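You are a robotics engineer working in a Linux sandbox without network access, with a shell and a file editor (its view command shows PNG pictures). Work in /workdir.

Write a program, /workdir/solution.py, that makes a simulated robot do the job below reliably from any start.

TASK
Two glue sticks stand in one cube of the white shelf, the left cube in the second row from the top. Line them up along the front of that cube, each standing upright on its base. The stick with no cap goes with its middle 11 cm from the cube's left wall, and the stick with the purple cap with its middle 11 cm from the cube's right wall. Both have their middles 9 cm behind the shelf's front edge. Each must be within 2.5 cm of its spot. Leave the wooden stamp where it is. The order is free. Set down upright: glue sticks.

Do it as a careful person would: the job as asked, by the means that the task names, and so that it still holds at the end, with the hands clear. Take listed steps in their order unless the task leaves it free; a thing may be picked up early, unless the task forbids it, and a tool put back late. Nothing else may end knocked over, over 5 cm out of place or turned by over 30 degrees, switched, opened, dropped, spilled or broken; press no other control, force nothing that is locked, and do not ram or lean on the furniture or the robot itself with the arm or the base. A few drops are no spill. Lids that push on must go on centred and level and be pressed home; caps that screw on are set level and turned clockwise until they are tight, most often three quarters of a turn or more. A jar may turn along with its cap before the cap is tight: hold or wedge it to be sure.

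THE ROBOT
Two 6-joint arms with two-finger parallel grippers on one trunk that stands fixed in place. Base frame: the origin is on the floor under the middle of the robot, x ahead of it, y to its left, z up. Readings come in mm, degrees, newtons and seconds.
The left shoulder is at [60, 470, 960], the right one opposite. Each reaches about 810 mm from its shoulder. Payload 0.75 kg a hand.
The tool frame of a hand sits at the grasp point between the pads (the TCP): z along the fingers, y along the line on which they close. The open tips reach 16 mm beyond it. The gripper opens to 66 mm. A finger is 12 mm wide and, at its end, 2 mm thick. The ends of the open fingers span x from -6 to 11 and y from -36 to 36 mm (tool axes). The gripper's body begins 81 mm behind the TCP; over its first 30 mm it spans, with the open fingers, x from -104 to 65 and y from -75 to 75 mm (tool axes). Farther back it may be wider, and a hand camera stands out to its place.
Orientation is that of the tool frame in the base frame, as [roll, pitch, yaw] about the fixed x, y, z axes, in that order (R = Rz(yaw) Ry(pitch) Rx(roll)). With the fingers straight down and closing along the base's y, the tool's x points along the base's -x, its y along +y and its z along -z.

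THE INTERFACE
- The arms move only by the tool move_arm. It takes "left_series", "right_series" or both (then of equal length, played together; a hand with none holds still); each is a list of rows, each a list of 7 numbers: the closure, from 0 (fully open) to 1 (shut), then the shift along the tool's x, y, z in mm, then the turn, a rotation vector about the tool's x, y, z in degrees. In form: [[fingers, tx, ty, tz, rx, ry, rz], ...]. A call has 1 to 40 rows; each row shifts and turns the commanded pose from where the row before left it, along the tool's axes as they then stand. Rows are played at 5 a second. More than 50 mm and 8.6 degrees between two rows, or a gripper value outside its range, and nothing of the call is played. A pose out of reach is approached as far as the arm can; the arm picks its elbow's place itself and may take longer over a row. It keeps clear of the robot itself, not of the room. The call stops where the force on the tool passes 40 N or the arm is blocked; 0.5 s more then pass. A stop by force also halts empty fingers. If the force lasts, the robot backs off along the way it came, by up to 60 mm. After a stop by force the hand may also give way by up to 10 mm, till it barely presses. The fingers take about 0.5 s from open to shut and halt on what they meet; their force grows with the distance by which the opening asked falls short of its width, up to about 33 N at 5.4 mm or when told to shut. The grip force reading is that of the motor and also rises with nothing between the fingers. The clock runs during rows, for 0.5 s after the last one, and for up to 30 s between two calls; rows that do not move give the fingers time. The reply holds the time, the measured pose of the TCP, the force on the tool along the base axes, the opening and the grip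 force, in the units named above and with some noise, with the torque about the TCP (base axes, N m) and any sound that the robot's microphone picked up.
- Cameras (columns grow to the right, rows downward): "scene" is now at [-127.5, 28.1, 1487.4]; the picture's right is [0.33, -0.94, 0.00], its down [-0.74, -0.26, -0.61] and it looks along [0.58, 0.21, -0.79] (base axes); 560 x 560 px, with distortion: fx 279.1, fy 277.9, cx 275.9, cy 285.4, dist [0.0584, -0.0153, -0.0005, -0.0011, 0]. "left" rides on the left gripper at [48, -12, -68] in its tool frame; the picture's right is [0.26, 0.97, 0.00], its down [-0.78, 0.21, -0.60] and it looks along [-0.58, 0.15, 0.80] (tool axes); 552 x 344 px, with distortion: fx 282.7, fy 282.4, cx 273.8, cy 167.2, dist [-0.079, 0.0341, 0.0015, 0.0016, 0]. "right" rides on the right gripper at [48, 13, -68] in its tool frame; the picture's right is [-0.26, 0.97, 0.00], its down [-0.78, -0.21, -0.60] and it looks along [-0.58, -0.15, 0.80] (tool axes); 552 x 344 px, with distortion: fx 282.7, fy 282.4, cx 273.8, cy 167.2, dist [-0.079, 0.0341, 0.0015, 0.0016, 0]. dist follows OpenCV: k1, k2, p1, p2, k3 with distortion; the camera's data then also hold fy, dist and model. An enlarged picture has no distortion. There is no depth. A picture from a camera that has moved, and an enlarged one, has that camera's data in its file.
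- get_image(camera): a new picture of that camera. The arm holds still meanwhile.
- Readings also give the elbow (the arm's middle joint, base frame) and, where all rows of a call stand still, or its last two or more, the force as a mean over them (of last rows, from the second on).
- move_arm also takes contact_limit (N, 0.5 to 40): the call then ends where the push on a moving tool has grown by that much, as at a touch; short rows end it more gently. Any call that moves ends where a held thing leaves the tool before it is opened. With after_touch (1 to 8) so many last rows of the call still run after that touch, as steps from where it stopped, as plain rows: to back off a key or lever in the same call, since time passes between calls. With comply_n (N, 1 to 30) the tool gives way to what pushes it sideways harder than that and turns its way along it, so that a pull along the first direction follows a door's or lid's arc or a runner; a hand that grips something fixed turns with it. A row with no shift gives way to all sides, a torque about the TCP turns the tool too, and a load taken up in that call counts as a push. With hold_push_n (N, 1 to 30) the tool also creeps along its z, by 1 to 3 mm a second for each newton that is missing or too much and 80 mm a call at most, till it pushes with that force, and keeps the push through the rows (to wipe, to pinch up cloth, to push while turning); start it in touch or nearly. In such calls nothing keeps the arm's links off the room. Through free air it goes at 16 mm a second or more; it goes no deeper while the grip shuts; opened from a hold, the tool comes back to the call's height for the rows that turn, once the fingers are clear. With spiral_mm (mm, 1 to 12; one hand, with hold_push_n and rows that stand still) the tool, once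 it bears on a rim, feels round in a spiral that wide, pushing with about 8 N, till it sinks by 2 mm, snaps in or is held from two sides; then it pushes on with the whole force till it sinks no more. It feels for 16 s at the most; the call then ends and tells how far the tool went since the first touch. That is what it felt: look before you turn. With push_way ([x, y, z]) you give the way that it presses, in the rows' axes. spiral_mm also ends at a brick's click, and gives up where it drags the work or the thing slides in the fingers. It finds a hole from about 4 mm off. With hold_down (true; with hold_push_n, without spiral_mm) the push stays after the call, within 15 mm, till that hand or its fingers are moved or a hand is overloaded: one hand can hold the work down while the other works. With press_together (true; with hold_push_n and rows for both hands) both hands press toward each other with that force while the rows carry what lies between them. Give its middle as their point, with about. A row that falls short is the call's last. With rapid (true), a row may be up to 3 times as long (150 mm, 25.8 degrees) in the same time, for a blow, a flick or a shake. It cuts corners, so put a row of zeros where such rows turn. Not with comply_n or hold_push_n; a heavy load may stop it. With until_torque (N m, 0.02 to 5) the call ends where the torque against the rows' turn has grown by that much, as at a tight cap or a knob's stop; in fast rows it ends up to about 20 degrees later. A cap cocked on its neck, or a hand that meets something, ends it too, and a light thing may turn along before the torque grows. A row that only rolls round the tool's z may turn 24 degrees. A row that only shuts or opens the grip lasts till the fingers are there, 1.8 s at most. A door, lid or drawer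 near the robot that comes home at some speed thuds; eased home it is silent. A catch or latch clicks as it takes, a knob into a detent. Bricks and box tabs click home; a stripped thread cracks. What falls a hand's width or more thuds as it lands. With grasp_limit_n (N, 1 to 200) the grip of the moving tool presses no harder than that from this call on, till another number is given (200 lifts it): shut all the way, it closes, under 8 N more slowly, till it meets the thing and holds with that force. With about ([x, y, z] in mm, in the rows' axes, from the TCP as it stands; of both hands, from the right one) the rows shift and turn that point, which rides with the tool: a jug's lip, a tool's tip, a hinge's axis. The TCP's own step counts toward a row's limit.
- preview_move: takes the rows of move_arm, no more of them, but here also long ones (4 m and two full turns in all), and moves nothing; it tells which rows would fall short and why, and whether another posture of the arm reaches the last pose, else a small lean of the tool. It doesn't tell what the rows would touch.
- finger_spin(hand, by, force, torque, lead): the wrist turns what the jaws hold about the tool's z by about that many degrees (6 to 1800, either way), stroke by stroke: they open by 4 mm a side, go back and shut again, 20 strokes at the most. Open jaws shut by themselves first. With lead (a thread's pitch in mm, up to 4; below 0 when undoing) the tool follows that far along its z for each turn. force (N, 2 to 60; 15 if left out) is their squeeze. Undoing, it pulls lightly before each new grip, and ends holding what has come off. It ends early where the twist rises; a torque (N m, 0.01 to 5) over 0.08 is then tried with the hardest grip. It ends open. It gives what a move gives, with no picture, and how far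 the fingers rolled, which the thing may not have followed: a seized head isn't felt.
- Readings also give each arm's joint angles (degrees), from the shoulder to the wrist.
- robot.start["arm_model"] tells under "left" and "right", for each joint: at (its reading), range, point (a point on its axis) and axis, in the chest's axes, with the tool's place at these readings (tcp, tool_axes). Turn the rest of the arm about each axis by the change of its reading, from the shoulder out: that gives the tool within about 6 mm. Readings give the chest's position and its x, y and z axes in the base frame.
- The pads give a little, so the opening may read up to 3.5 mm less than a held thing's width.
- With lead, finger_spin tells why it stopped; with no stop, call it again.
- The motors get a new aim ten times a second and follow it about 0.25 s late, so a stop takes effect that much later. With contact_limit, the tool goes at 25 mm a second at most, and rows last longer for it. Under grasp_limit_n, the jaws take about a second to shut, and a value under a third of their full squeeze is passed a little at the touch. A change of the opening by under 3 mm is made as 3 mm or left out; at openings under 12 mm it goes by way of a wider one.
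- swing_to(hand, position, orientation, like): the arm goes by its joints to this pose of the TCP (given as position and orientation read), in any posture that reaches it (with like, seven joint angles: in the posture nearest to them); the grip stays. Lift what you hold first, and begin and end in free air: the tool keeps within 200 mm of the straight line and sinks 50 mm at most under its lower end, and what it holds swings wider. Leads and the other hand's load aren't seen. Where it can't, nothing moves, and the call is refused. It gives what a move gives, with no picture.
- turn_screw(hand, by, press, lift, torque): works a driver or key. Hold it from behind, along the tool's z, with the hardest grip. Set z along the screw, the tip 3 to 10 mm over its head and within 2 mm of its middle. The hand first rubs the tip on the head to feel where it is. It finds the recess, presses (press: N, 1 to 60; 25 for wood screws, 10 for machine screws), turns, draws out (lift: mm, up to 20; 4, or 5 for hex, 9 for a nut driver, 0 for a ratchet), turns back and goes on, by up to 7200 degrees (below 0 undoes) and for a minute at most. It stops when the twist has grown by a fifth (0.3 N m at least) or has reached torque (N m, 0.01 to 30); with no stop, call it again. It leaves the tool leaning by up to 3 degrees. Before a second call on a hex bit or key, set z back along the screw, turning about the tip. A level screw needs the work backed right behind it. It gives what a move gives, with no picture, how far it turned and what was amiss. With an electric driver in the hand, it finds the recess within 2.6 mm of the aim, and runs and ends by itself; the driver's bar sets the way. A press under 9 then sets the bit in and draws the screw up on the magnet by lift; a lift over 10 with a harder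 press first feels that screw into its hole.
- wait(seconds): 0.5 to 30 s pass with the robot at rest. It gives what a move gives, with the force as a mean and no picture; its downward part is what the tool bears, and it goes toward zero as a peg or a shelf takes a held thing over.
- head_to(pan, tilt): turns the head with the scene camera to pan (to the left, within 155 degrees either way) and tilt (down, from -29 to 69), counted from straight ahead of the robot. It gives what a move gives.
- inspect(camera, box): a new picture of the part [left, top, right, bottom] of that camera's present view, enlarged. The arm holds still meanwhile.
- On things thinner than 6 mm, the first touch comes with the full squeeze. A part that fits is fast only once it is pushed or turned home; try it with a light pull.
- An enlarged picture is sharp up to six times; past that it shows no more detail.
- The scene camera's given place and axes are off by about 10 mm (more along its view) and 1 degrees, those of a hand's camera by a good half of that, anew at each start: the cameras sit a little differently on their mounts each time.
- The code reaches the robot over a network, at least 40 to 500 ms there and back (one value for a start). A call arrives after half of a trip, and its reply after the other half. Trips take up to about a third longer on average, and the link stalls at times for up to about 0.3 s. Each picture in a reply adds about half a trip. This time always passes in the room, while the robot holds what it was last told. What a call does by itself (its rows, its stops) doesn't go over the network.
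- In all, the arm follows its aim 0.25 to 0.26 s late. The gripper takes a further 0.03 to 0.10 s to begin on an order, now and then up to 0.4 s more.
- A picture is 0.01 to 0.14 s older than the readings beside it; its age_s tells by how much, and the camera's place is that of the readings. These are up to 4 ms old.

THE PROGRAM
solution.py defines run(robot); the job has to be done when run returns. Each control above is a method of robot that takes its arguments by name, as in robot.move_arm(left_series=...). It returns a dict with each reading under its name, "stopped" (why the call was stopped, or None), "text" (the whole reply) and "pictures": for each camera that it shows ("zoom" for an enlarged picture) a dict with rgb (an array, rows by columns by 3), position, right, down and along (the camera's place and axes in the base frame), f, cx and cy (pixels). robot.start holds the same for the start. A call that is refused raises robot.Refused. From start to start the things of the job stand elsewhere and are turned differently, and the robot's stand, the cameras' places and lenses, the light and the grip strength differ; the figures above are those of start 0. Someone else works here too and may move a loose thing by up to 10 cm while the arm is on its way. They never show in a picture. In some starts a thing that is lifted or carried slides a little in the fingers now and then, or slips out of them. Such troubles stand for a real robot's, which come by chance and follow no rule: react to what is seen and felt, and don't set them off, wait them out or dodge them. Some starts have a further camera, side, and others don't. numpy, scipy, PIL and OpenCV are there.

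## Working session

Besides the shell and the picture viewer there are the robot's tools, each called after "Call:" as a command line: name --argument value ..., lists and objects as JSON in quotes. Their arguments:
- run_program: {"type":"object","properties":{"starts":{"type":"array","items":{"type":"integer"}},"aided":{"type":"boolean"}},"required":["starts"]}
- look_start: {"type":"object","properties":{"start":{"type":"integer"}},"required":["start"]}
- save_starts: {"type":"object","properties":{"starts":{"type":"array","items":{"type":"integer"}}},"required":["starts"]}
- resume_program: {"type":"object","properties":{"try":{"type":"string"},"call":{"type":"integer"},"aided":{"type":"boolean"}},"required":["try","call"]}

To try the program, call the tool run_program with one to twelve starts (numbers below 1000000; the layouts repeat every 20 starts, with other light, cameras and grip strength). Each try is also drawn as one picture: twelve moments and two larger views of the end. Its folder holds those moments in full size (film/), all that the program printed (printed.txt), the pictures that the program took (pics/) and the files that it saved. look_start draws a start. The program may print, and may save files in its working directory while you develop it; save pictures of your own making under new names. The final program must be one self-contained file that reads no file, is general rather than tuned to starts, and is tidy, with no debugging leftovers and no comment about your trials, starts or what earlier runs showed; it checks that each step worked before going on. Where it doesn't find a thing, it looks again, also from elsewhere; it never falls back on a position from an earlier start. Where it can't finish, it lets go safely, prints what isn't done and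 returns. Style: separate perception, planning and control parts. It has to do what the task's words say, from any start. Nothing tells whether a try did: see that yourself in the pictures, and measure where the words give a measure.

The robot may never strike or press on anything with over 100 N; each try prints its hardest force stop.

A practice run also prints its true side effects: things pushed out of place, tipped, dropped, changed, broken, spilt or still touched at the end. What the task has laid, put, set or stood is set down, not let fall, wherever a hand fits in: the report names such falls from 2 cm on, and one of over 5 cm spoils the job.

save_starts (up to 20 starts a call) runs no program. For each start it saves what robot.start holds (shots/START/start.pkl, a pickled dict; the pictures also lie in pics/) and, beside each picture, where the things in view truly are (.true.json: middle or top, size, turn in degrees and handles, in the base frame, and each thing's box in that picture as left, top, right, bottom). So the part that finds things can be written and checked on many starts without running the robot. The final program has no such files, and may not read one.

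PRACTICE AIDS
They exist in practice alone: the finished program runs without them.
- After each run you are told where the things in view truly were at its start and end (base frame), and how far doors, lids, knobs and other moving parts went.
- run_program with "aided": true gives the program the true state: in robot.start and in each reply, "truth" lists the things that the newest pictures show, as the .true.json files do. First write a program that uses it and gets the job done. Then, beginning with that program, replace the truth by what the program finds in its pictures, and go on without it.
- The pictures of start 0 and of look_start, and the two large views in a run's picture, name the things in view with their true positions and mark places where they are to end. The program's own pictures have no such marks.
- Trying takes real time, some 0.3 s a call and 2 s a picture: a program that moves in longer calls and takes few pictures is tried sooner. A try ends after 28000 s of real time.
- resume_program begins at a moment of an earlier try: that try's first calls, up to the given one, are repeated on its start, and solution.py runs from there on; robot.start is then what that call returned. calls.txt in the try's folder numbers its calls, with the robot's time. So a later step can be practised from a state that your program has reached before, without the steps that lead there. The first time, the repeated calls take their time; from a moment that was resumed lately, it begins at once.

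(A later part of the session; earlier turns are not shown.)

```bash
cd /workdir && cat src/30_plan.py
```

```text
# ======================================================================================================================
# Planning
# ======================================================================================================================

FROM_FRONT, FROM_WALL, TOLERANCE = 90.0, 110.0, 25.0
SPOTS = {OPEN_STICK: np.array([FROM_FRONT, CUBE_WIDTH / 2 - FROM_WALL, 0.0]),
         CAPPED_STICK: np.array([FROM_FRONT, FROM_WALL - CUBE_WIDTH / 2, 0.0])}
LIFT, CLEAR_LEVEL = 20.0, 112.0
FIRM_GRIPS = [(13, 50), (13, 36), (9, 36), (9, 29), (6, 36), (6, 29)]
PITCHES = [25, 31, 37, 45, 53, 61, 70]
PITCHES_WHILE_LYING = [-45, -30, -15, 0, 15, 30, 45]


def shoulder_of(hand):
    return SHOULDER * [1, SIDES[hand], 1]


def other(hand):
    return "left" if hand == "right" else "right"


def rest_pose(hand, heading=30, pitch=55):
    """A hand's pose, in the base frame, over the robot's own table and looking towards the middle ahead."""
    return Pose(np.array([140.0, 270.0 * SIDES[hand], 990.0]), pointing(-heading * SIDES[hand], pitch))


def lookouts(hand):
    """Poses from which a hand's camera sees the cube's floor."""
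    side = SIDES[hand]
    return [Pose(np.array([x, y * side, z], float), pointing(heading * side, pitch)) for x, y, z, heading, pitch in (
        (-150, 70, 217, -20, 62), (-130, -50, 217, 8, 62), (-110, 40, 200, -42, 58), (-110, 0, 200, 22, 58),
        (-40, 0, 160, -10, 52), (-110, 0, 160, -10, 76), (-30, 10, 150, -32, 50), (-20, -30, 150, 15, 50))]


def wireframe(solid, spacing):
    edges = [*zip(solid.reshape(-1, 3), np.roll(solid, 1, 1).reshape(-1, 3)),
             *zip(solid[:-1].reshape(-1, 3), solid[1:].reshape(-1, 3))]
    return np.unique(np.concatenate([np.linspace(a, b, int(length(b - a) // spacing) + 2) for a, b in edges]), axis=0)


GRIPPER_BODY = np.concatenate([wireframe(corners(part), 20) for part in (RAIL, BRACKET, HAND_CAMERA)])
LINK_RADIUS = 38.0
IDLE_HAND = Kind("idle hand", 105.0, 220.0, ())


def corner_distance(a, b):
    """The signed distance to the quarter of a plane in which both coordinates are negative."""
    return np.sqrt(np.maximum(a, 0) ** 2 + np.maximum(b, 0) ** 2) + np.minimum(np.maximum(a, b), 0)


class Space:
    """The room that one arm has between the shelf, the robot's table, the other hand and some things."""

    def __init__(self, origin, hand, things):
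        self.origin, self.hand, self.things = origin, hand, list(things)
        idle = rest_pose(other(hand)).shifted(-origin)
        self.idle_hand = Thing(IDLE_HAND, -20 * UP, -UP).moved(idle)

    def including(self, thing):
        return Space(self.origin, self.hand, self.things + [thing])

    def posture(self, tools):
        return Posture(shoulder_of(self.hand) - self.origin, tools)

    def distances(self, points):
        """The signed distances of points to each obstacle."""
        x, y, z = np.moveaxis(points, -1, 0)
        yield corner_distance(-x, np.minimum(CUBE_WIDTH / 2 - np.abs(y), CUBE_DEPTH - x))
        yield corner_distance(-x, np.minimum(z, CUBE_HEIGHT - z))
        yield corner_distance(x + (self.origin[0] - TABLE_EDGE), z + (self.origin[2] - TABLE_TOP))
        for thing in self.things + [self.idle_hand]:
            offsets = points - thing.middle
            along = offsets @ thing.axis
            across = np.sqrt(np.maximum(length(offsets) ** 2 - along ** 2, 0))
            yield corner_distance(across - thing.kind.radius, np.abs(along) - thing.kind.height / 2)

    def risk(self, tools, opening, held=None, looseness=1.0):
        """A measure for each tool pose that is near 0 in the open and passes 1 at a touch or a joint limit."""
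        local = np.concatenate([GRIPPER_BODY, *(wireframe(finger, 14) for finger in fingers(opening)),
                                *([held.hull] if held else [])])
        posture = self.posture(tools)
        joints = [tools.p - 135 * tools.R[..., 2], posture.wrist, posture.elbow, posture.shoulder]
        links = np.concatenate([np.linspace(a, b, count, axis=-2)
                                for a, b, count in zip(joints, joints[1:], (3, 12, 10))], -2)
        risk = np.exp(np.minimum(-posture.slack() / 3, 20))
        for points, radius, doubt in ((tools.place(local), 0, 1.5 + 0.025 * length(local)), (links, LINK_RADIUS, 5)):
            for distance in self.distances(points):
                risk += np.exp(np.minimum(((radius - distance) / (looseness * doubt)).max(-1), 20))
        return risk


def route(space, start, end, opening, held=None):
    """Poses along a short, smooth way that keeps well clear of all obstacles, or None."""
    def way(bends, count):
        part = np.linspace(0, 1, count)
        return np.outer(part, start.change_to(end)) + np.sin(np.pi * np.outer(part, [1, 2, 3])) @ bends

    def cost(bends):
        changes = way(bends, 22)
        poses = start.nudged(changes)
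        risks = space.risk(poses, opening, held, looseness=2.5)
        stretch = length(np.diff(changes, axis=-2) * [2, 2, 2, 1, 1, 3 if held else 1]).sum(-1)
        overhang = np.maximum(30 - poses.p[..., 0], 0).mean(-1) if held else 0
        return stretch / 3000 + overhang / 100 + 4 * np.log1p(risks ** 2).mean(-1) + 5 * space.posture(poses).flips()

    random = np.random.default_rng(0)
    dips = np.zeros((6, 3, 6))
    dips[:, 0, :3] = np.outer(np.arange(0, 48, 8), unit(start.R[:, 1] + end.R[:, 1]))
    best = mean = dips[cost(dips).argmin()]
    spread = np.outer([1.0, 0.5, 0.25], [2, 2, 15, 40, 40, 10] if held else [6, 10, 15, 40, 40, 40])
    for _ in range(14):
        if space.risk(start.nudged(way(best, 40)), opening, held, looseness=2.5).max() < 0.15:
            break
        tries = np.concatenate([[best, mean], mean + spread * random.normal(size=(30, 3, 6))])
        elite = tries[np.argsort(cost(tries))[:7]]
        best, mean, spread = elite[0], elite.mean(0), 0.6 * spread + 0.4 * elite.std(0)
    poses = start.nudged(way(best, 100))
    risks = space.risk(poses, opening, held)
    return poses if risks.max() < max(0.8, 1.2 * risks[0], 1.2 * risks[-1]) else None


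def in_hand(kind, pitch, bite):
    """A stick in the tool's frame, when the fingers dip by pitch towards its base and reach bite past its axis."""
    R = pointing(0, pitch)
    reach = (corners(FINGER)[0] @ R[0]).max()
    level = np.interp(pitch, (25, 37), (43, 37))
    return Thing(kind, np.zeros(3), UP).moved(Pose(np.array([bite - reach, 0, level]), R).inverse())


def poses_around(stick, held):
    """The tool poses, all round a stick's place, at which the held stick is just there."""
    return stick.frame @ Pose(np.zeros((36, 3)), turn_about(UP, np.arange(0, 360, 10))) @ held.frame.inverse()


def standoff(tools, stick, part=1.0):
    """The poses from which the open fingers go straight round a stick, and to which they leave it."""
    ahead = unit(np.cross(stick.axis, np.cross(tools.R[..., 2], stick.axis)))
    return tools.shifted(part * (15 * stick.axis - 45 * ahead))


def docking(space, stick, held, opening):
    """The tool poses round a stick's place, and the risk of going in and out at each."""
    tools = poses_around(stick, held)
    reached = space.posture(tools).slack() > 0
    risks = np.full(len(reached), np.inf)
    risks[reached] = np.max([space.including(stick).risk(standoff(tools[reached], stick, part), opening)
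                             for part in (0, 0.3, 0.6, 1)], 0)
    return tools, risks


def turning_cost(first, second):
    return 0.03 * (length(turn_of(first @ second.swapaxes(-1, -2))) / 90) ** 2


@dataclass
class Transfer:
    """How a hand takes a stick to a new place."""
    cost: float
    space: Space
    stick: Thing
    target: Thing
    held: Thing
    opening: float
    pick: Pose


def plan_transfer(space, stick, target, failed):
    """The least risky grip that serves both to take a stick and to leave it at the target, unlike those that failed."""
    options = []
    for pitch, (bite, opening) in product(PITCHES if target.upright else PITCHES_WHILE_LYING, FIRM_GRIPS):
        held = in_hand(stick.kind, pitch, bite)
        picks, pick_risks = docking(space, stick, held, opening)
        if pick_risks.min() < 1:
            places, place_risks = docking(space, target, held, opening)
            costs = (pick_risks + turning_cost(picks.R, lookouts(space.hand)[0].R) + np.exp(-bite / 2.6)
                     + (place_risks + turning_cost(picks.R[:, None], places.R)).min(1) + (pitch - 45) ** 2 / 2e4
                     + sum(0.15 * np.exp(-extent(pick.change_to(picks)) / 60) for pick in failed))
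            options.append(Transfer(costs.min(), space, stick, target, held, opening, picks[costs.argmin()]))
    return cheapest(options)


def cheapest(transfers):
    return min((transfer for transfer in transfers if transfer and transfer.cost < 1.2),
               key=lambda transfer: transfer.cost, default=None)


def plan_place(transfer, tool, held):
    """The tool pose at which to set down a stick, as it now sits in the hand."""
    places, risks = docking(transfer.space, transfer.target, held, transfer.opening)
    best = (risks + turning_cost(tool.R, places.R)).argmin()
    return places[best] if risks[best] < 1 else None


def plan_put_down(tool, held):
    """The tool, turned just so far that the stick which it holds is upright or level."""
    axis = tool.R @ held.axis
    stable = UP if axis[2] > 0.6 else unit(axis * [1, 1, 0])
    return Pose(tool.p, turn_about(unit(np.cross(axis, stable)), angle(axis, stable)) @ tool.R)


def plan_hover(space, transfer):
    """A pose near a stick that shows it to the camera while the hand is still above all things, or None."""
    headings = np.arange(-60, 61, 10)
    places = transfer.stick.middle * [1, 1, 0] + turn_about(UP, headings) @ [-115, 0, CLEAR_LEVEL]
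    tools = Pose(places, pointing(headings, 45))
    risks = space.risk(tools, FULL_OPENING, looseness=2.5)
    best = (risks + 10 * turning_cost(transfer.pick.R, tools.R)).argmin()
    return tools[best] if risks[best] < 0.6 else None


def plan_rise(space, tool, opening):
    """The pose straight above the tool that clears all things, or comes as near to that as is safe."""
    tools = tool.nudged(np.outer(np.linspace(0, max(CLEAR_LEVEL - tool.p[2], 0), 12), [0, 0, 0, 0, 0, 1]))
    risks = space.risk(tools, opening)
    return tools[np.cumprod(risks < risks[0] + 0.2).sum() - 1]


def free_spot(wanted, leeway, others, room):
    """The place within some leeway of a wanted one that best leaves room to other things."""
    span = np.linspace(-leeway, leeway, 13)
    shifts = np.array([shift for shift in grid(span, span, 0) if length(shift) <= leeway])
    crowding = sum(np.maximum(room + thing.kind.radius - length((wanted + shifts - thing.middle)[:, :2]), 0)
                   for thing in others)
    return wanted + shifts[np.argmin(length(shifts) + 3 * crowding)]


def final_place(stick, others):
    """Where a stick is to stand: on its spot, or as near to it as the stamp allows."""
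    stamps = [thing for thing in others if thing.kind is STAMP]
    return Thing(stick.kind, free_spot(SPOTS[stick.kind], 0.7 * TOLERANCE, stamps, 22), UP)


def is_placed(stick, things):
    return (stick.upright and length((stick.base - SPOTS[stick.kind])[:2]) < 0.85 * TOLERANCE
            and length((stick.base - final_place(stick, things).base)[:2]) < 0.5 * TOLERANCE)


def interim_places(stick, others):
    """Places in the open from which a stick can be taken afresh, the handiest first."""
    if stick.upright:
        spots = [free_spot(np.array([x, 0.0, 0.0]), 70, others, 65) for x in (170, 60)]
        return [Thing(stick.kind, spot, UP) for spot in spots if length(spot - stick.base) > 30]
    middle = free_spot(np.array([110, 0, stick.kind.radius]), 60, others, 75)
    axes = turn_about(UP, np.array([0, 40, -40, 80, -80, 120, -120, 180])) @ -AHEAD
    return [Thing(stick.kind, middle - axis * stick.kind.height / 2, axis) for axis in axes]


def plan_next(origin, things, ready_hand, failed):
    """The next transfer: that which leaves the easiest job, or else one to an interim place. None if there is none."""
    def plan(stick, target, others):
        ready = plan_transfer(Space(origin, ready_hand, others), stick, target, failed)
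        if ready and ready.cost < 0.1:
            return ready
        spare = plan_transfer(Space(origin, other(ready_hand), others), stick, target, failed)
        return cheapest([ready, spare and replace(spare, cost=spare.cost + 0.08)])

    def without(stick, things):
        return [thing for thing in things if thing.kind is not stick.kind]

    waiting = [thing for thing in things if thing.kind in SPOTS and not is_placed(thing, things)]
    options = []
    for first, *rest in permutations(waiting):
        transfer = plan(first, final_place(first, things), without(first, things))
        if transfer:
            then = without(first, things) + [transfer.target]
            later = [plan(stick, final_place(stick, then), without(stick, then)) for stick in rest]
            options.append((transfer.cost + sum(step.cost if step else 2.0 for step in later), transfer))
    if options:
        return min(options, key=lambda option: option[0])[1]
    interim = (plan(stick, target, without(stick, things))
               for stick in waiting for target in interim_places(stick, without(stick, things)))
    return next(filter(None, interim), None)
```

```bash
cd /workdir && cat src/40_control.py
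```

```text
# ======================================================================================================================
# Control
# ======================================================================================================================

GRIP_FORCE = 15.0
BRISK, GENTLE = 24.0, 10.0
FRICTION_LAG = np.array([1.0, 0.42, 0.2])


class Setback(Exception):
    """A step did not work."""


class Arm:
    """One arm with its gripper and camera.

    Each move starts from the readings, which makes up for sag. The commands for shoulder, elbow and wrist lead the
    wanted motion by up to FRICTION_LAG, which makes up for friction.
    """

    def __init__(self, robot, hand):
        self.robot, self.hand = robot, hand
        self.reading = tool_reading(robot.start, hand)
        self.nominal_mount = self.reading.inverse() @ View(robot.start["pictures"][hand]).pose
        self.opening = self.width = FULL_OPENING
        self.lead = np.zeros(3)
        self.eye = None

    @property
    def tool(self):
        return self.eye.tool(self.reading)

    @property
    def holding(self):
        return self.opening == 0 and 11 < self.width < 23

    def play(self, steps):
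        rows = [[1 - self.opening / FULL_OPENING, *map(float, step)] for step in steps]
        try:
            reply = self.robot.move_arm(**{self.hand + "_series": rows}, grasp_limit_n=GRIP_FORCE)
        except self.robot.Refused as refusal:
            raise Setback(f"a move was refused ({refusal})") from refusal
        self.reading, self.width = tool_reading(reply, self.hand), reply[self.hand + "_width"]
        if reply["stopped"]:
            raise Setback(f"the {self.hand} arm was stopped ({reply['stopped']})")

    def open_to(self, opening):
        if opening != self.opening:
            self.opening = opening
            self.play(np.zeros((3, 6)))

    def ease_up(self, mm):
        """Take back a downward push."""
        self.play([[*(mm * UP @ self.reading.R), 0, 0, 0]])

    def pass_through(self, readings, pace):
        """Move through poses given as readings, by about pace mm in a row at most."""
        poses = [self.reading]
        for reading in readings:
            start, change = poses[-1], poses[-1].change_to(reading)
            count = int(extent(change) // pace) + 1
            poses += [start.nudged(change * part / count) for part in range(1, count + 1)]
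        postures = [Posture(shoulder_of(self.hand), pose) for pose in poses]
        commands, lead = [self.reading], self.lead
        for before, after in zip(postures, postures[1:]):
            lead = np.clip(lead + 4 * (after.bends - before.bends), -FRICTION_LAG, FRICTION_LAG)
            shoulder, elbow, wrist = lead - self.lead
            commands.append(after.with_offsets(np.array([0, shoulder, elbow, 0, wrist, 0])))
        steps = [a.inverse() @ b for a, b in zip(commands, commands[1:])]
        for first in range(0, len(steps), 40):
            self.play([[*step.p, *turn_of(step.R)] for step in steps[first:first + 40]])
        shortfall = postures[-1].bends - Posture(shoulder_of(self.hand), self.reading).bends
        self.lead = np.clip(lead + shortfall, -FRICTION_LAG, FRICTION_LAG)

    def move(self, tool, pace=GENTLE):
        self.pass_through([self.eye.reading_for(tool)], pace)

    def follow(self, poses, pace):
        """Move along a route, a few rows at a time."""
        progress = np.cumsum(extent(poses[:-1].change_to(poses[1:])))
        count = int(progress[-1] // (0.75 * pace)) + 1
        marks = 1 + np.searchsorted(progress, np.linspace(0, progress[-1], count + 1)[1:])
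        for stretch in np.array_split(marks, count // 6 + 1):
            self.pass_through([self.eye.reading_for(poses[mark]) for mark in stretch], pace)

    def settle(self, tool, within):
        """Bring the tool to a pose, and check that it got there."""
        for _ in range(5):
            change = self.tool.change_to(tool)
            if length(change[3:]) < within and length(change[:3]) < 2:
                return
            self.move(tool)
        if length(self.tool.p - tool.p) > within + 5:
            raise Setback(f"the {self.hand} hand did not get to where it should")

    def take_picture(self):
        view = View(self.robot.get_image(camera=self.hand)["pictures"][self.hand])
        self.reading = view.pose @ self.nominal_mount.inverse()
        return view

    def look_at_shelf(self):
        """A view whose pose is fitted to the shelf, or None if it does not show the shelf."""
        view = self.take_picture()
        return view if self.eye.learn(view, self.reading) > LEAST_SUPPORT else None

    def look_closely(self):
        """A view whose pose agrees with that of the tool."""
        view = self.take_picture()
        view.pose = self.eye.camera(self.reading)
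        view.hide_fingers(self.eye.mount, self.width)
        return view

    def look_at_fingers(self):
        """A view whose pose is given in the tool's frame."""
        view = self.take_picture()
        view.pose = self.tool.inverse() @ self.eye.camera(self.reading)
        return view


class Job:
    """Looks, plans one transfer, carries it out and looks again, until both sticks are seen on their spots."""

    def __init__(self, robot):
        self.robot = robot
        self.arms = {hand: Arm(robot, hand) for hand in SIDES}
        self.arm = self.origin = self.held = None
        self.things, self.failed_picks = {}, []

    def do(self):
        self.draw_back()
        self.locate_cube()
        for _ in range(14):
            try:
                self.let_go()
                self.survey()
                transfer = plan_next(self.origin, list(self.things.values()), self.arm.hand, self.failed_picks)
                if transfer is None:
                    return
                if transfer.space.hand == self.arm.hand:
                    self.carry_out(transfer)
                else:
                    self.rest()
                    self.arm = self.arms[transfer.space.hand]
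            except Setback as setback:
                print(f"Looking again: {setback}.")

    def shortcomings(self):
        for kind in SPOTS:
            if kind not in self.things:
                yield f"the {kind.name} was not found"
            elif not is_placed(self.things[kind], self.things.values()):
                yield f"the {kind.name} does not stand on its spot"

    def draw_back(self):
        """Bring both hands straight back from whatever is ahead, and then to rest."""
        for arm in self.arms.values():
            x, _, z = arm.reading.p
            back = arm.reading.shifted(AHEAD * min(TABLE_EDGE - x, 0))
            arm.pass_through([back, back.shifted(UP * max(SHOULDER[2] - z, 0))], BRISK)
        for arm in sorted(self.arms.values(), key=lambda arm: -arm.reading.p[1] * SIDES[arm.hand]):
            arm.pass_through([Pose(rest_pose(arm.hand).p, arm.reading.R), rest_pose(arm.hand)], BRISK)

    def locate_cube(self):
        """Find the cube with all cameras, turning the hands to look elsewhere if need be."""
        fixed = [View(picture) for name, picture in self.robot.start["pictures"].items() if name not in SIDES]
        for gaze in ((), (5, 60), (55, 60), (30, 75)):
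            for hand, arm in self.arms.items():
                arm.pass_through([rest_pose(hand, *gaze)], BRISK)
            self.origin, support = find_cube(fixed + [arm.take_picture() for arm in self.arms.values()])
            if support > 6 * LEAST_SUPPORT:
                for hand, arm in self.arms.items():
                    arm.eye = HandEye(shoulder_of(hand), self.origin, arm.nominal_mount)
                    arm.pass_through([rest_pose(hand)], BRISK)
                self.arm = self.arms["left" if self.origin[1] > 0 else "right"]
                return
        raise Setback("the shelf is not in sight")

    def space(self):
        return Space(self.origin, self.arm.hand, self.things.values())

    def travel(self, tool, pace=BRISK):
        """Take the empty hand to a pose."""
        poses = route(self.space(), self.arm.tool, tool, self.arm.opening)
        if poses is None:
            raise Setback("the hand has no clear way")
        self.arm.follow(poses, pace)

    def rise(self):
        self.arm.settle(plan_rise(self.space(), self.arm.tool, self.arm.opening), 15)

    def rest(self):
        self.rise()
        self.travel(lookouts(self.arm.hand)[0])
        self.travel(self.arm.eye.tool(rest_pose(self.arm.hand)))

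    def survey(self):
        """Find the sticks and the stamp afresh, from as many lookouts as that takes."""
        self.rise()
        found = {}
        for lookout in lookouts(self.arm.hand):
            if len(found) == len(KINDS) and len(self.arm.eye.views) > 1:
                break
            if self.space().risk(lookout, FULL_OPENING) < 0.2:
                self.travel(lookout)
                self.arm.open_to(FULL_OPENING)
                view = self.arm.look_at_shelf()
                found.update(find_things(view) if view else {})
                self.things.update(found)
        self.things = {kind: thing for kind, thing in self.things.items() if kind in found or kind is STAMP}

    def carry_out(self, transfer):
        try:
            self.approach(transfer)
            self.take(transfer)
            self.carry(transfer)
        except Setback:
            self.failed_picks.append(transfer.pick)
            raise
        self.held = None
        self.things[transfer.stick.kind] = transfer.target
        self.arm.open_to(transfer.opening)
        for part in (0.4, 0.6):
            self.arm.settle(standoff(self.arm.tool, transfer.target, part), 8)

    def approach(self, transfer):
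        """Go to the standoff before a stick, checking on the way that nothing has been moved."""
        hover = plan_hover(self.space(), transfer)
        if hover:
            self.travel(hover)
            self.check_unmoved(self.arm.look_closely(), self.things.values())
        self.arm.open_to(transfer.opening)
        self.travel(standoff(transfer.pick, transfer.stick), (BRISK + GENTLE) / 2)

    @staticmethod
    def check_unmoved(view, things):
        moved = first_moved(view, things)
        if moved:
            raise Setback(f"the {moved.kind.name} is not where it was")

    def aim(self, transfer, stick):
        """Look at the stick from close by. Returns it as seen, and the pose of the grip on it there."""
        view = self.arm.look_closely()
        sighting = refind(view, stick)
        shift = sighting.thing.middle - transfer.stick.middle
        if not sighting.sure or length(shift) > 15 or angle(sighting.thing.axis, transfer.stick.axis) > 12:
            raise Setback(f"the {stick.kind.name} is not where it was")
        view.hide_thing(sighting.thing)
        self.check_unmoved(view, transfer.space.things)
        return sighting.thing, transfer.pick.shifted(shift)

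    def take(self, transfer):
        """Put the open fingers round the stick, centre them on it by sight and close them."""
        stick, pick = self.aim(transfer, transfer.stick)
        for part, within in ((0.8, 3), (0.5, 3), (0.25, 3), (0, 2)):
            self.arm.settle(standoff(pick, stick, part), within)
        stick, pick = self.aim(transfer, stick)
        self.arm.settle(pick, 2)
        self.arm.open_to(0)
        self.held = transfer.held

    def check_hold(self):
        """Make sure that the stick is in the fingers, and see how it sits there. Returns the stick as it now is."""
        if not self.arm.holding:
            raise Setback("the stick is not in the fingers")
        self.held = find_in_hand(self.arm.look_at_fingers(), self.held)
        return self.held.moved(self.arm.tool)

    def carry(self, transfer):
        """Take the stick low over the floor to its target and lower it; again, if it has turned in the fingers."""
        def sits_right(stick):
            return angle(stick.axis, transfer.target.axis) < 5.5

        for _ in range(4):
            self.arm.settle(self.arm.tool.shifted((LIFT - self.gap()) * UP), 5)
            self.check_hold()
            place = plan_place(transfer, self.arm.tool, self.held)
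            poses = place and route(transfer.space, self.arm.tool, place.shifted(LIFT * UP), self.arm.width, self.held)
            if poses is None:
                raise Setback("the stick has no clear way")
            self.arm.follow(poses, GENTLE)
            if sits_right(self.check_hold()):
                self.lower(place.shifted(transfer.target.middle - self.held.moved(place).middle))
                if sits_right(self.check_hold()):
                    return
        raise Setback("the stick keeps turning in the fingers")

    def gap(self):
        """How high the held stick is over the floor."""
        return self.held.moved(self.arm.tool).hull[:, 2].min()

    def lower(self, over):
        """Lower the stick in small steps, straight over a pose, until the floor holds the hand back."""
        push = 0.0
        for _ in range(40):
            gap, level = self.gap(), self.arm.tool.p[2]
            if push > (3.5 if gap < 5 else 12) or gap < -9:
                self.arm.ease_up(push)
                return
            step = np.clip((gap - 5) / 2, 2.5, 6)
            self.arm.move(over.shifted((level - step - over.p[2]) * UP))
            sunk = level - self.arm.tool.p[2]
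            push = push + step - max(sunk, 0) if sunk < step / 3 else 0.0
        raise Setback("the stick did not get down to the floor")

    def let_go(self):
        """Open the fingers after a setback; a stick that they still hold is first set down where it is."""
        held = self.held
        try:
            if held and self.arm.holding:
                self.lower(plan_put_down(self.arm.tool, held))
        finally:
            self.held = None
            if held:
                self.things[held.kind] = held.moved(self.arm.tool)
            if self.arm.opening == 0:
                self.arm.open_to(40)


def run(robot):
    job = Job(robot)
    try:
        job.do()
        job.let_go()
        job.rest()
    except (Setback, robot.Refused) as trouble:
        print(f"Stopping: {trouble}.")
    shortcomings = list(job.shortcomings())
    print(f"Not done: {'; '.join(shortcomings)}." if shortcomings else "Both glue sticks stand on their spots.")
```

```bash
cd /workdir && cat src/10_edges.py
```

```text
# ======================================================================================================================
# Perception: pictures, the shelf, and where the hands truly are
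# ======================================================================================================================

class View:
    """An undistorted picture with its pinhole camera."""

    def __init__(self, picture):
        self.f, self.centre = picture["f"], np.array([picture["cx"], picture["cy"]])
        axes = np.column_stack([picture["right"], picture["down"], picture["along"]])
        self.pose = Pose(np.array(picture["position"], float), turn(turn_of(axes)))
        rgb = np.ascontiguousarray(picture["rgb"])
        self.size = np.array(rgb.shape[1::-1])
        if picture.get("dist") is not None:
            pinhole = np.array([[self.f, 0, self.centre[0]], [0, self.f, self.centre[1]], [0, 0, 1]])
            lens = pinhole.copy()
            lens[1, 1] = picture.get("fy", self.f)
            maps = cv2.initUndistortRectifyMap(lens, np.array(picture["dist"], float), None, pinhole,
                                               tuple(self.size.tolist()), cv2.CV_32FC1)
            rgb = cv2.remap(rgb, *maps, cv2.INTER_CUBIC, borderMode=cv2.BORDER_REPLICATE)
        self.log_rgb = np.log(cv2.GaussianBlur(rgb.astype(np.float32), (0, 0), 0.6) + 12.0)
        self.hidden = np.zeros(rgb.shape[:2], bool)

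    @cached_property
    def colour(self):
        """Each pixel's colour, relative to the picture's prevailing white."""
        ratios = self.log_rgb[..., [0, 2]] - self.log_rgb[..., [1]]
        return ratios - np.median(ratios[~self.hidden], 0)

    def pixels(self, local):
        """Where points, given in the camera's own frame, show."""
        return self.centre + self.f * local[..., :2] / np.maximum(local[..., 2:], 1.0)

    def rays(self, pixels):
        """The directions in which the camera looks at pixels."""
        flat = (pixels - self.centre) / self.f
        return unit(np.concatenate([flat, np.ones_like(flat[..., :1])], -1)) @ self.pose.R.T

    def sample(self, image, pixels, outside):
        at = np.rint(pixels).astype(int)
        within = np.clip(at, 0, self.size - 1)
        return np.where((at == within).all(-1), image[within[..., 1], within[..., 0]], outside)

    def shows(self, pixels):
        return ~self.sample(self.hidden, pixels, True)

    def hide(self, local):
        """Mark as hidden what lies behind the hull of points, given in the camera's own frame."""
        pixels = np.rint(self.pixels(local[local[:, 2] > 4])).astype(np.int32)
        if len(pixels) > 2:
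            mask = cv2.fillConvexPoly(np.zeros(self.hidden.shape, np.uint8), cv2.convexHull(pixels), 1)
            self.hidden |= cv2.dilate(mask, np.ones((5, 5), np.uint8)) > 0

    def hide_thing(self, thing):
        self.hide(self.pose.inverse().place(thing.hull))

    def hide_fingers(self, mount, opening):
        for finger in fingers(opening):
            for near, far in zip(finger, finger[1:]):
                self.hide(mount.inverse().place(np.linspace(near, far, 12).reshape(-1, 3)))


def interpolate(image, pixels):
    flat = pixels.reshape(len(pixels), -1, 2).astype(np.float32)
    values = cv2.remap(image, flat, None, cv2.INTER_LINEAR, borderMode=cv2.BORDER_REPLICATE)
    return values.reshape(pixels.shape[:-1] + image.shape[2:])


def find_mount(views, nominal):
    """Where a hand camera truly sits on its tool, from the outline of the dark, fully open fingers."""
    view, brightness = views[0], np.mean([view.log_rgb.mean(2) for view in views], 0)
    points, outward = [], []
    for tip, root in (nominal.inverse().place(finger[:2]) for finger in fingers(FULL_OPENING)):
        inside = view.pixels((0.7 * tip + 0.3 * root).mean(0))
        for start, end, count in ((tip[0], root[0], 8), (tip[0], tip[1], 4), (tip[2], root[2], 8)):
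            normal = unit(view.pixels(end) - view.pixels(start))[::-1] * [-1, 1]
            points += [start + part * (end - start) for part in np.linspace(0.05, 0.8, count)]
            outward += [normal * np.sign(normal @ (view.pixels(start) - inside))] * count
    shift = np.zeros(3)
    for step, steps, gap in ((1.2, 14, 3.0), (0.5, 8, 2.0), (0.15, 6, 1.5)):
        span = step * np.arange(-steps, steps + 1)
        shifts = shift + grid(span, span, 1.7 * span)
        pixels, across = view.pixels(np.array(points) - shifts[:, None]), gap * np.array(outward)
        contrast = interpolate(brightness, pixels + across) - interpolate(brightness, pixels - across)
        shift = shifts[np.tanh(contrast).sum(1).argmax()]
    return nominal.shifted(nominal.R @ shift)


def shelf_edges():
    """The edges of the shelf's cubes, and which of them are inner corners."""
    edges, creases = [], []
    for column, row in product(range(2), range(-1, 2)):
        ys = np.array([-0.5, 0.5]) * CUBE_WIDTH - column * (CUBE_WIDTH + BOARD)
        zs = np.array([0, CUBE_HEIGHT]) + row * (CUBE_HEIGHT + BOARD)
        fronts = (-POST_LEAD, 0) if column else (0, -POST_LEAD)
        edges += [[(x, ys[0], z), (x, ys[1], z)] for x, z in product((0, CUBE_DEPTH), zs)]
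        edges += [[(x, y, zs[0]), (x, y, zs[1])] for front, y in zip(fronts, ys) for x in (front, CUBE_DEPTH)]
        edges += [[(0, y, z), (CUBE_DEPTH, y, z)] for y, z in product(ys, zs)]
        creases += [False] * 8 + [True] * 4
    for y in (CUBE_WIDTH / 2 + POST, -1.5 * CUBE_WIDTH - BOARD - POST):
        edges.append([(-POST_LEAD, y, -CUBE_HEIGHT), (-POST_LEAD, y, 2 * CUBE_HEIGHT)])
        creases.append(False)
    return np.array(edges, float), np.array(creases)


SHELF_EDGES, SHELF_CREASES = shelf_edges()
PIECE = 22
LEAST_SUPPORT = 15


def seen_through_front(points, eye):
    """Which points of the shelf's edges an eye sees through the opening of their own cube."""
    spacing, origin = np.array([CUBE_WIDTH, CUBE_HEIGHT]) + BOARD, np.array([0.0, CUBE_HEIGHT / 2])
    middle = origin + np.rint((points[..., 1:] - origin) / spacing) * spacing
    part = np.clip(-eye[0] / np.maximum(points[..., :1] - eye[0], 1e-6), 0, 1)
    entry = eye[1:] + part * (points[..., 1:] - eye[1:])
    inside = (np.abs(entry - middle) < (spacing - BOARD) / 2).all(-1)
    return np.where(points[..., 0] < 1e-6, eye[0] < 0, inside)


def edge_pieces(view, camera):
    """The shelf's visible edges, cut into pieces of PIECE pixels: their middles, directions and sorts."""
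    points = np.linspace(SHELF_EDGES[:, 0], SHELF_EDGES[:, 1], 150, axis=1)
    local = camera.inverse().place(points)
    pixels = view.pixels(local)
    shown = (local[..., 2] > 15) & view.shows(pixels) & seen_through_front(points, camera.p)
    run = np.cumsum(length(np.diff(pixels, axis=1)) * (shown[:, 1:] & shown[:, :-1]), 1)
    begins = np.diff((run + PIECE / 2) // PIECE, axis=1, prepend=0) > 0
    edge, index = np.nonzero(begins & (run[:, -1:] - run > PIECE / 4))
    return points[edge, index], unit(pixels[edge, index + 1] - pixels[edge, index]), SHELF_CREASES[edge]


def edge_candidates(view, middles, directions, creases, reach):
    """The offsets across each piece at which the picture has a sharp step (or a dark crease), and their weights."""
    across, along = np.arange(-reach - 3, reach + 4), np.linspace(-0.45, 0.45, 11) * PIECE
    spots = (middles[:, None, None] + across[:, None, None] * (directions[:, ::-1] * [-1, 1])[:, None, None]
             + along[:, None] * directions[:, None, None])
    profile = interpolate(view.log_rgb, spots).mean(2)
    grey = profile.mean(2, keepdims=True)
    profile = np.concatenate([grey, 1.5 * (profile - grey)], 2)
    fine, coarse = (length(gaussian_filter1d(profile, width, 1, order=1)) for width in (1.0, 3.5))
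    dark = 4 * gaussian_filter1d(np.gradient(grey[..., 0], axis=1), 2.0, 1, order=1)
    strength = np.where(creases[:, None], dark, fine - 0.9 * coarse)
    before, here, after = strength[:, :-2], strength[:, 1:-1], strength[:, 2:]
    peak = (here > before) & (here >= after) & (here > 0) & view.shows(spots[:, 1:-1, ::5]).all(2)
    weights = np.where(peak, here ** 2 / (here ** 2 + 0.006 ** 2), 0.0)
    offsets = across[1:-1] + np.clip((after - before) / np.maximum(4 * here - 2 * before - 2 * after, 1e-9), -1, 1)
    best = np.argsort(-weights, axis=1)[:, :6]
    return np.take_along_axis(offsets, best, 1), np.take_along_axis(weights, best, 1)


def covariance(degrees, mm):
    return np.diag(np.concatenate([np.broadcast_to(degrees, 3), np.broadcast_to(mm, 3)]) ** 2.0)


def align(view, camera, spread, tries=150):
    """The nudge of a camera's pose that lays the shelf's edges on the picture's, given its prior covariance.

    Returns the nudge, its covariance, and how well the picture supports it.
    """
    stiffness = np.linalg.inv(spread)
    guesses = np.random.default_rng(0).multivariate_normal(np.zeros(6), 1.5 * spread, tries)
    change = np.zeros(6)
    for doubt in (None, 4.0, 2.0):
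        points, directions, creases = edge_pieces(view, camera.nudged(change))
        if len(points) < 4:
            return np.zeros(6), spread, 0.0
        middles = view.pixels(camera.nudged(change).inverse().place(points))
        moved = view.pixels(camera.nudged(change + 0.05 * np.eye(6)).inverse().place(points))
        slopes = np.einsum("ni,jni->nj", directions[:, ::-1] * [-1, 1], moved - middles) / 0.05
        doubt = doubt or np.sqrt(np.median(np.einsum("ni,ij,nj->n", slopes, spread, slopes)))
        offsets, weights = edge_candidates(view, middles, directions, creases, int(4 + 3 * doubt))
        outer = (slopes[:, :, None] * slopes[:, None]).reshape(-1, 36)
        for blur in np.geomspace(max(0.6 * doubt, 1.2), 1.6 if doubt > 4 else 1.0, 14):
            expected = (guesses - change) @ slopes.T
            likely = weights * np.exp(-0.5 * ((offsets - expected[..., None]) / blur) ** 2)
            share = likely / (likely.sum(2, keepdims=True) + 0.15) / (1.5 * blur) ** 2
            information = stiffness + (share.sum(2) @ outer).reshape(-1, 6, 6)
            pull = (share * (offsets + (slopes @ change)[:, None])).sum(2) @ slopes
            guesses = np.linalg.solve(information, pull[..., None])[..., 0]
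        support = (np.log1p(likely.max(2) / 0.3) - 0.5).sum(1) - 0.5 * (guesses @ stiffness * guesses).sum(1)
        best = support.argmax()
        change, guesses = guesses[best], guesses[[best]]
    return change, np.linalg.inv(information[best]), support[best]


def find_cube(views):
    """The place of the cube's origin in the base frame that suits all views best, and its support."""
    def fit(view, origin, mm, tries):
        change, _, support = align(view, view.pose.shifted(-origin), covariance(2.5, (mm, mm, 8)), tries)
        return support, origin - change[3:] * [1, 1, 0]

    candidates = []
    for view in views:
        fits = [fit(view, origin, 35, 40) for origin in grid(range(280, 530, 80), range(-320, 330, 80), CUBE_LEVEL)]
        candidates += [origin for _, origin in sorted(fits, key=lambda found: -found[0])[:3]]
    results = []
    for origin in candidates:
        supports, origins = zip(*(fit(view, origin, 12, 80) for view in views))
        weights = np.maximum(supports, 0.1)
        results.append((np.average(origins, 0, weights), weights.sum()))
    return max(results, key=lambda result: result[1])


class HandEye:
    """Turns an arm's readings into true poses, with a Kalman filter that is fed by pictures of the shelf.

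    Its state: the offsets of the six joints, the turn of the camera on its mount, and the shelf's turn and shift.
    """
    DOUBTS = np.array([0.7, 0.6, 0.6, 2.5, 1.5, 2.8, 0.5, 0.5, 0.5, 1.0, 8.0, 8.0, 3.0])
    UNEXPLAINED = covariance(0.25, 1.2)

    def __init__(self, shoulder, origin, nominal_mount):
        self.shoulder, self.origin = shoulder, origin
        self.nominal_mount = self.mount = nominal_mount
        self.views = []
        self.state, self.spread = np.zeros(len(self.DOUBTS)), np.diag(self.DOUBTS ** 2)

    def tool(self, reading, state=None):
        """The true pose of the tool for a pose that is read in the base frame."""
        state = self.state if state is None else state
        true = Posture(self.shoulder, reading).with_offsets(state[:6])
        return Pose(state[10:], turn_about(UP, state[9])) @ true.shifted(-self.origin)

    def camera(self, reading, state=None):
        state = self.state if state is None else state
        return self.tool(reading, state) @ Pose(np.zeros(3), turn(state[6:9])) @ self.mount

    def reading_for(self, tool):
        """The reading at which the tool truly has this pose."""
        reading = tool.shifted(self.origin)
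        for _ in range(4):
            reading = reading.nudged(self.tool(reading).change_to(tool))
        return reading

    def learn(self, view, reading):
        """Take in a picture of the shelf made with open fingers. Sets the view's pose and returns its support."""
        self.views.append(view)
        self.mount = find_mount(self.views, self.nominal_mount)
        view.hide_fingers(self.mount, FULL_OPENING)
        camera = self.camera(reading)
        slopes = np.column_stack([camera.change_to(self.camera(reading, self.state + 0.1 * step)) / 0.1
                                  for step in np.eye(len(self.state))])
        before = slopes @ self.spread @ slopes.T + self.UNEXPLAINED
        change, after, support = align(view, camera, before)
        if support > LEAST_SUPPORT:
            gain = self.spread @ slopes.T @ np.linalg.inv(before)
            self.state = self.state + gain @ change
            self.spread = self.spread + gain @ (after - before) @ gain.T
        view.pose = camera.nudged(change)
        return support


def tool_reading(reply, hand):
    return Pose(np.array(reply[hand + "_position"], float),
                Rotation.from_euler("xyz", reply[hand + "_orientation"], degrees=True).as_matrix())
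```

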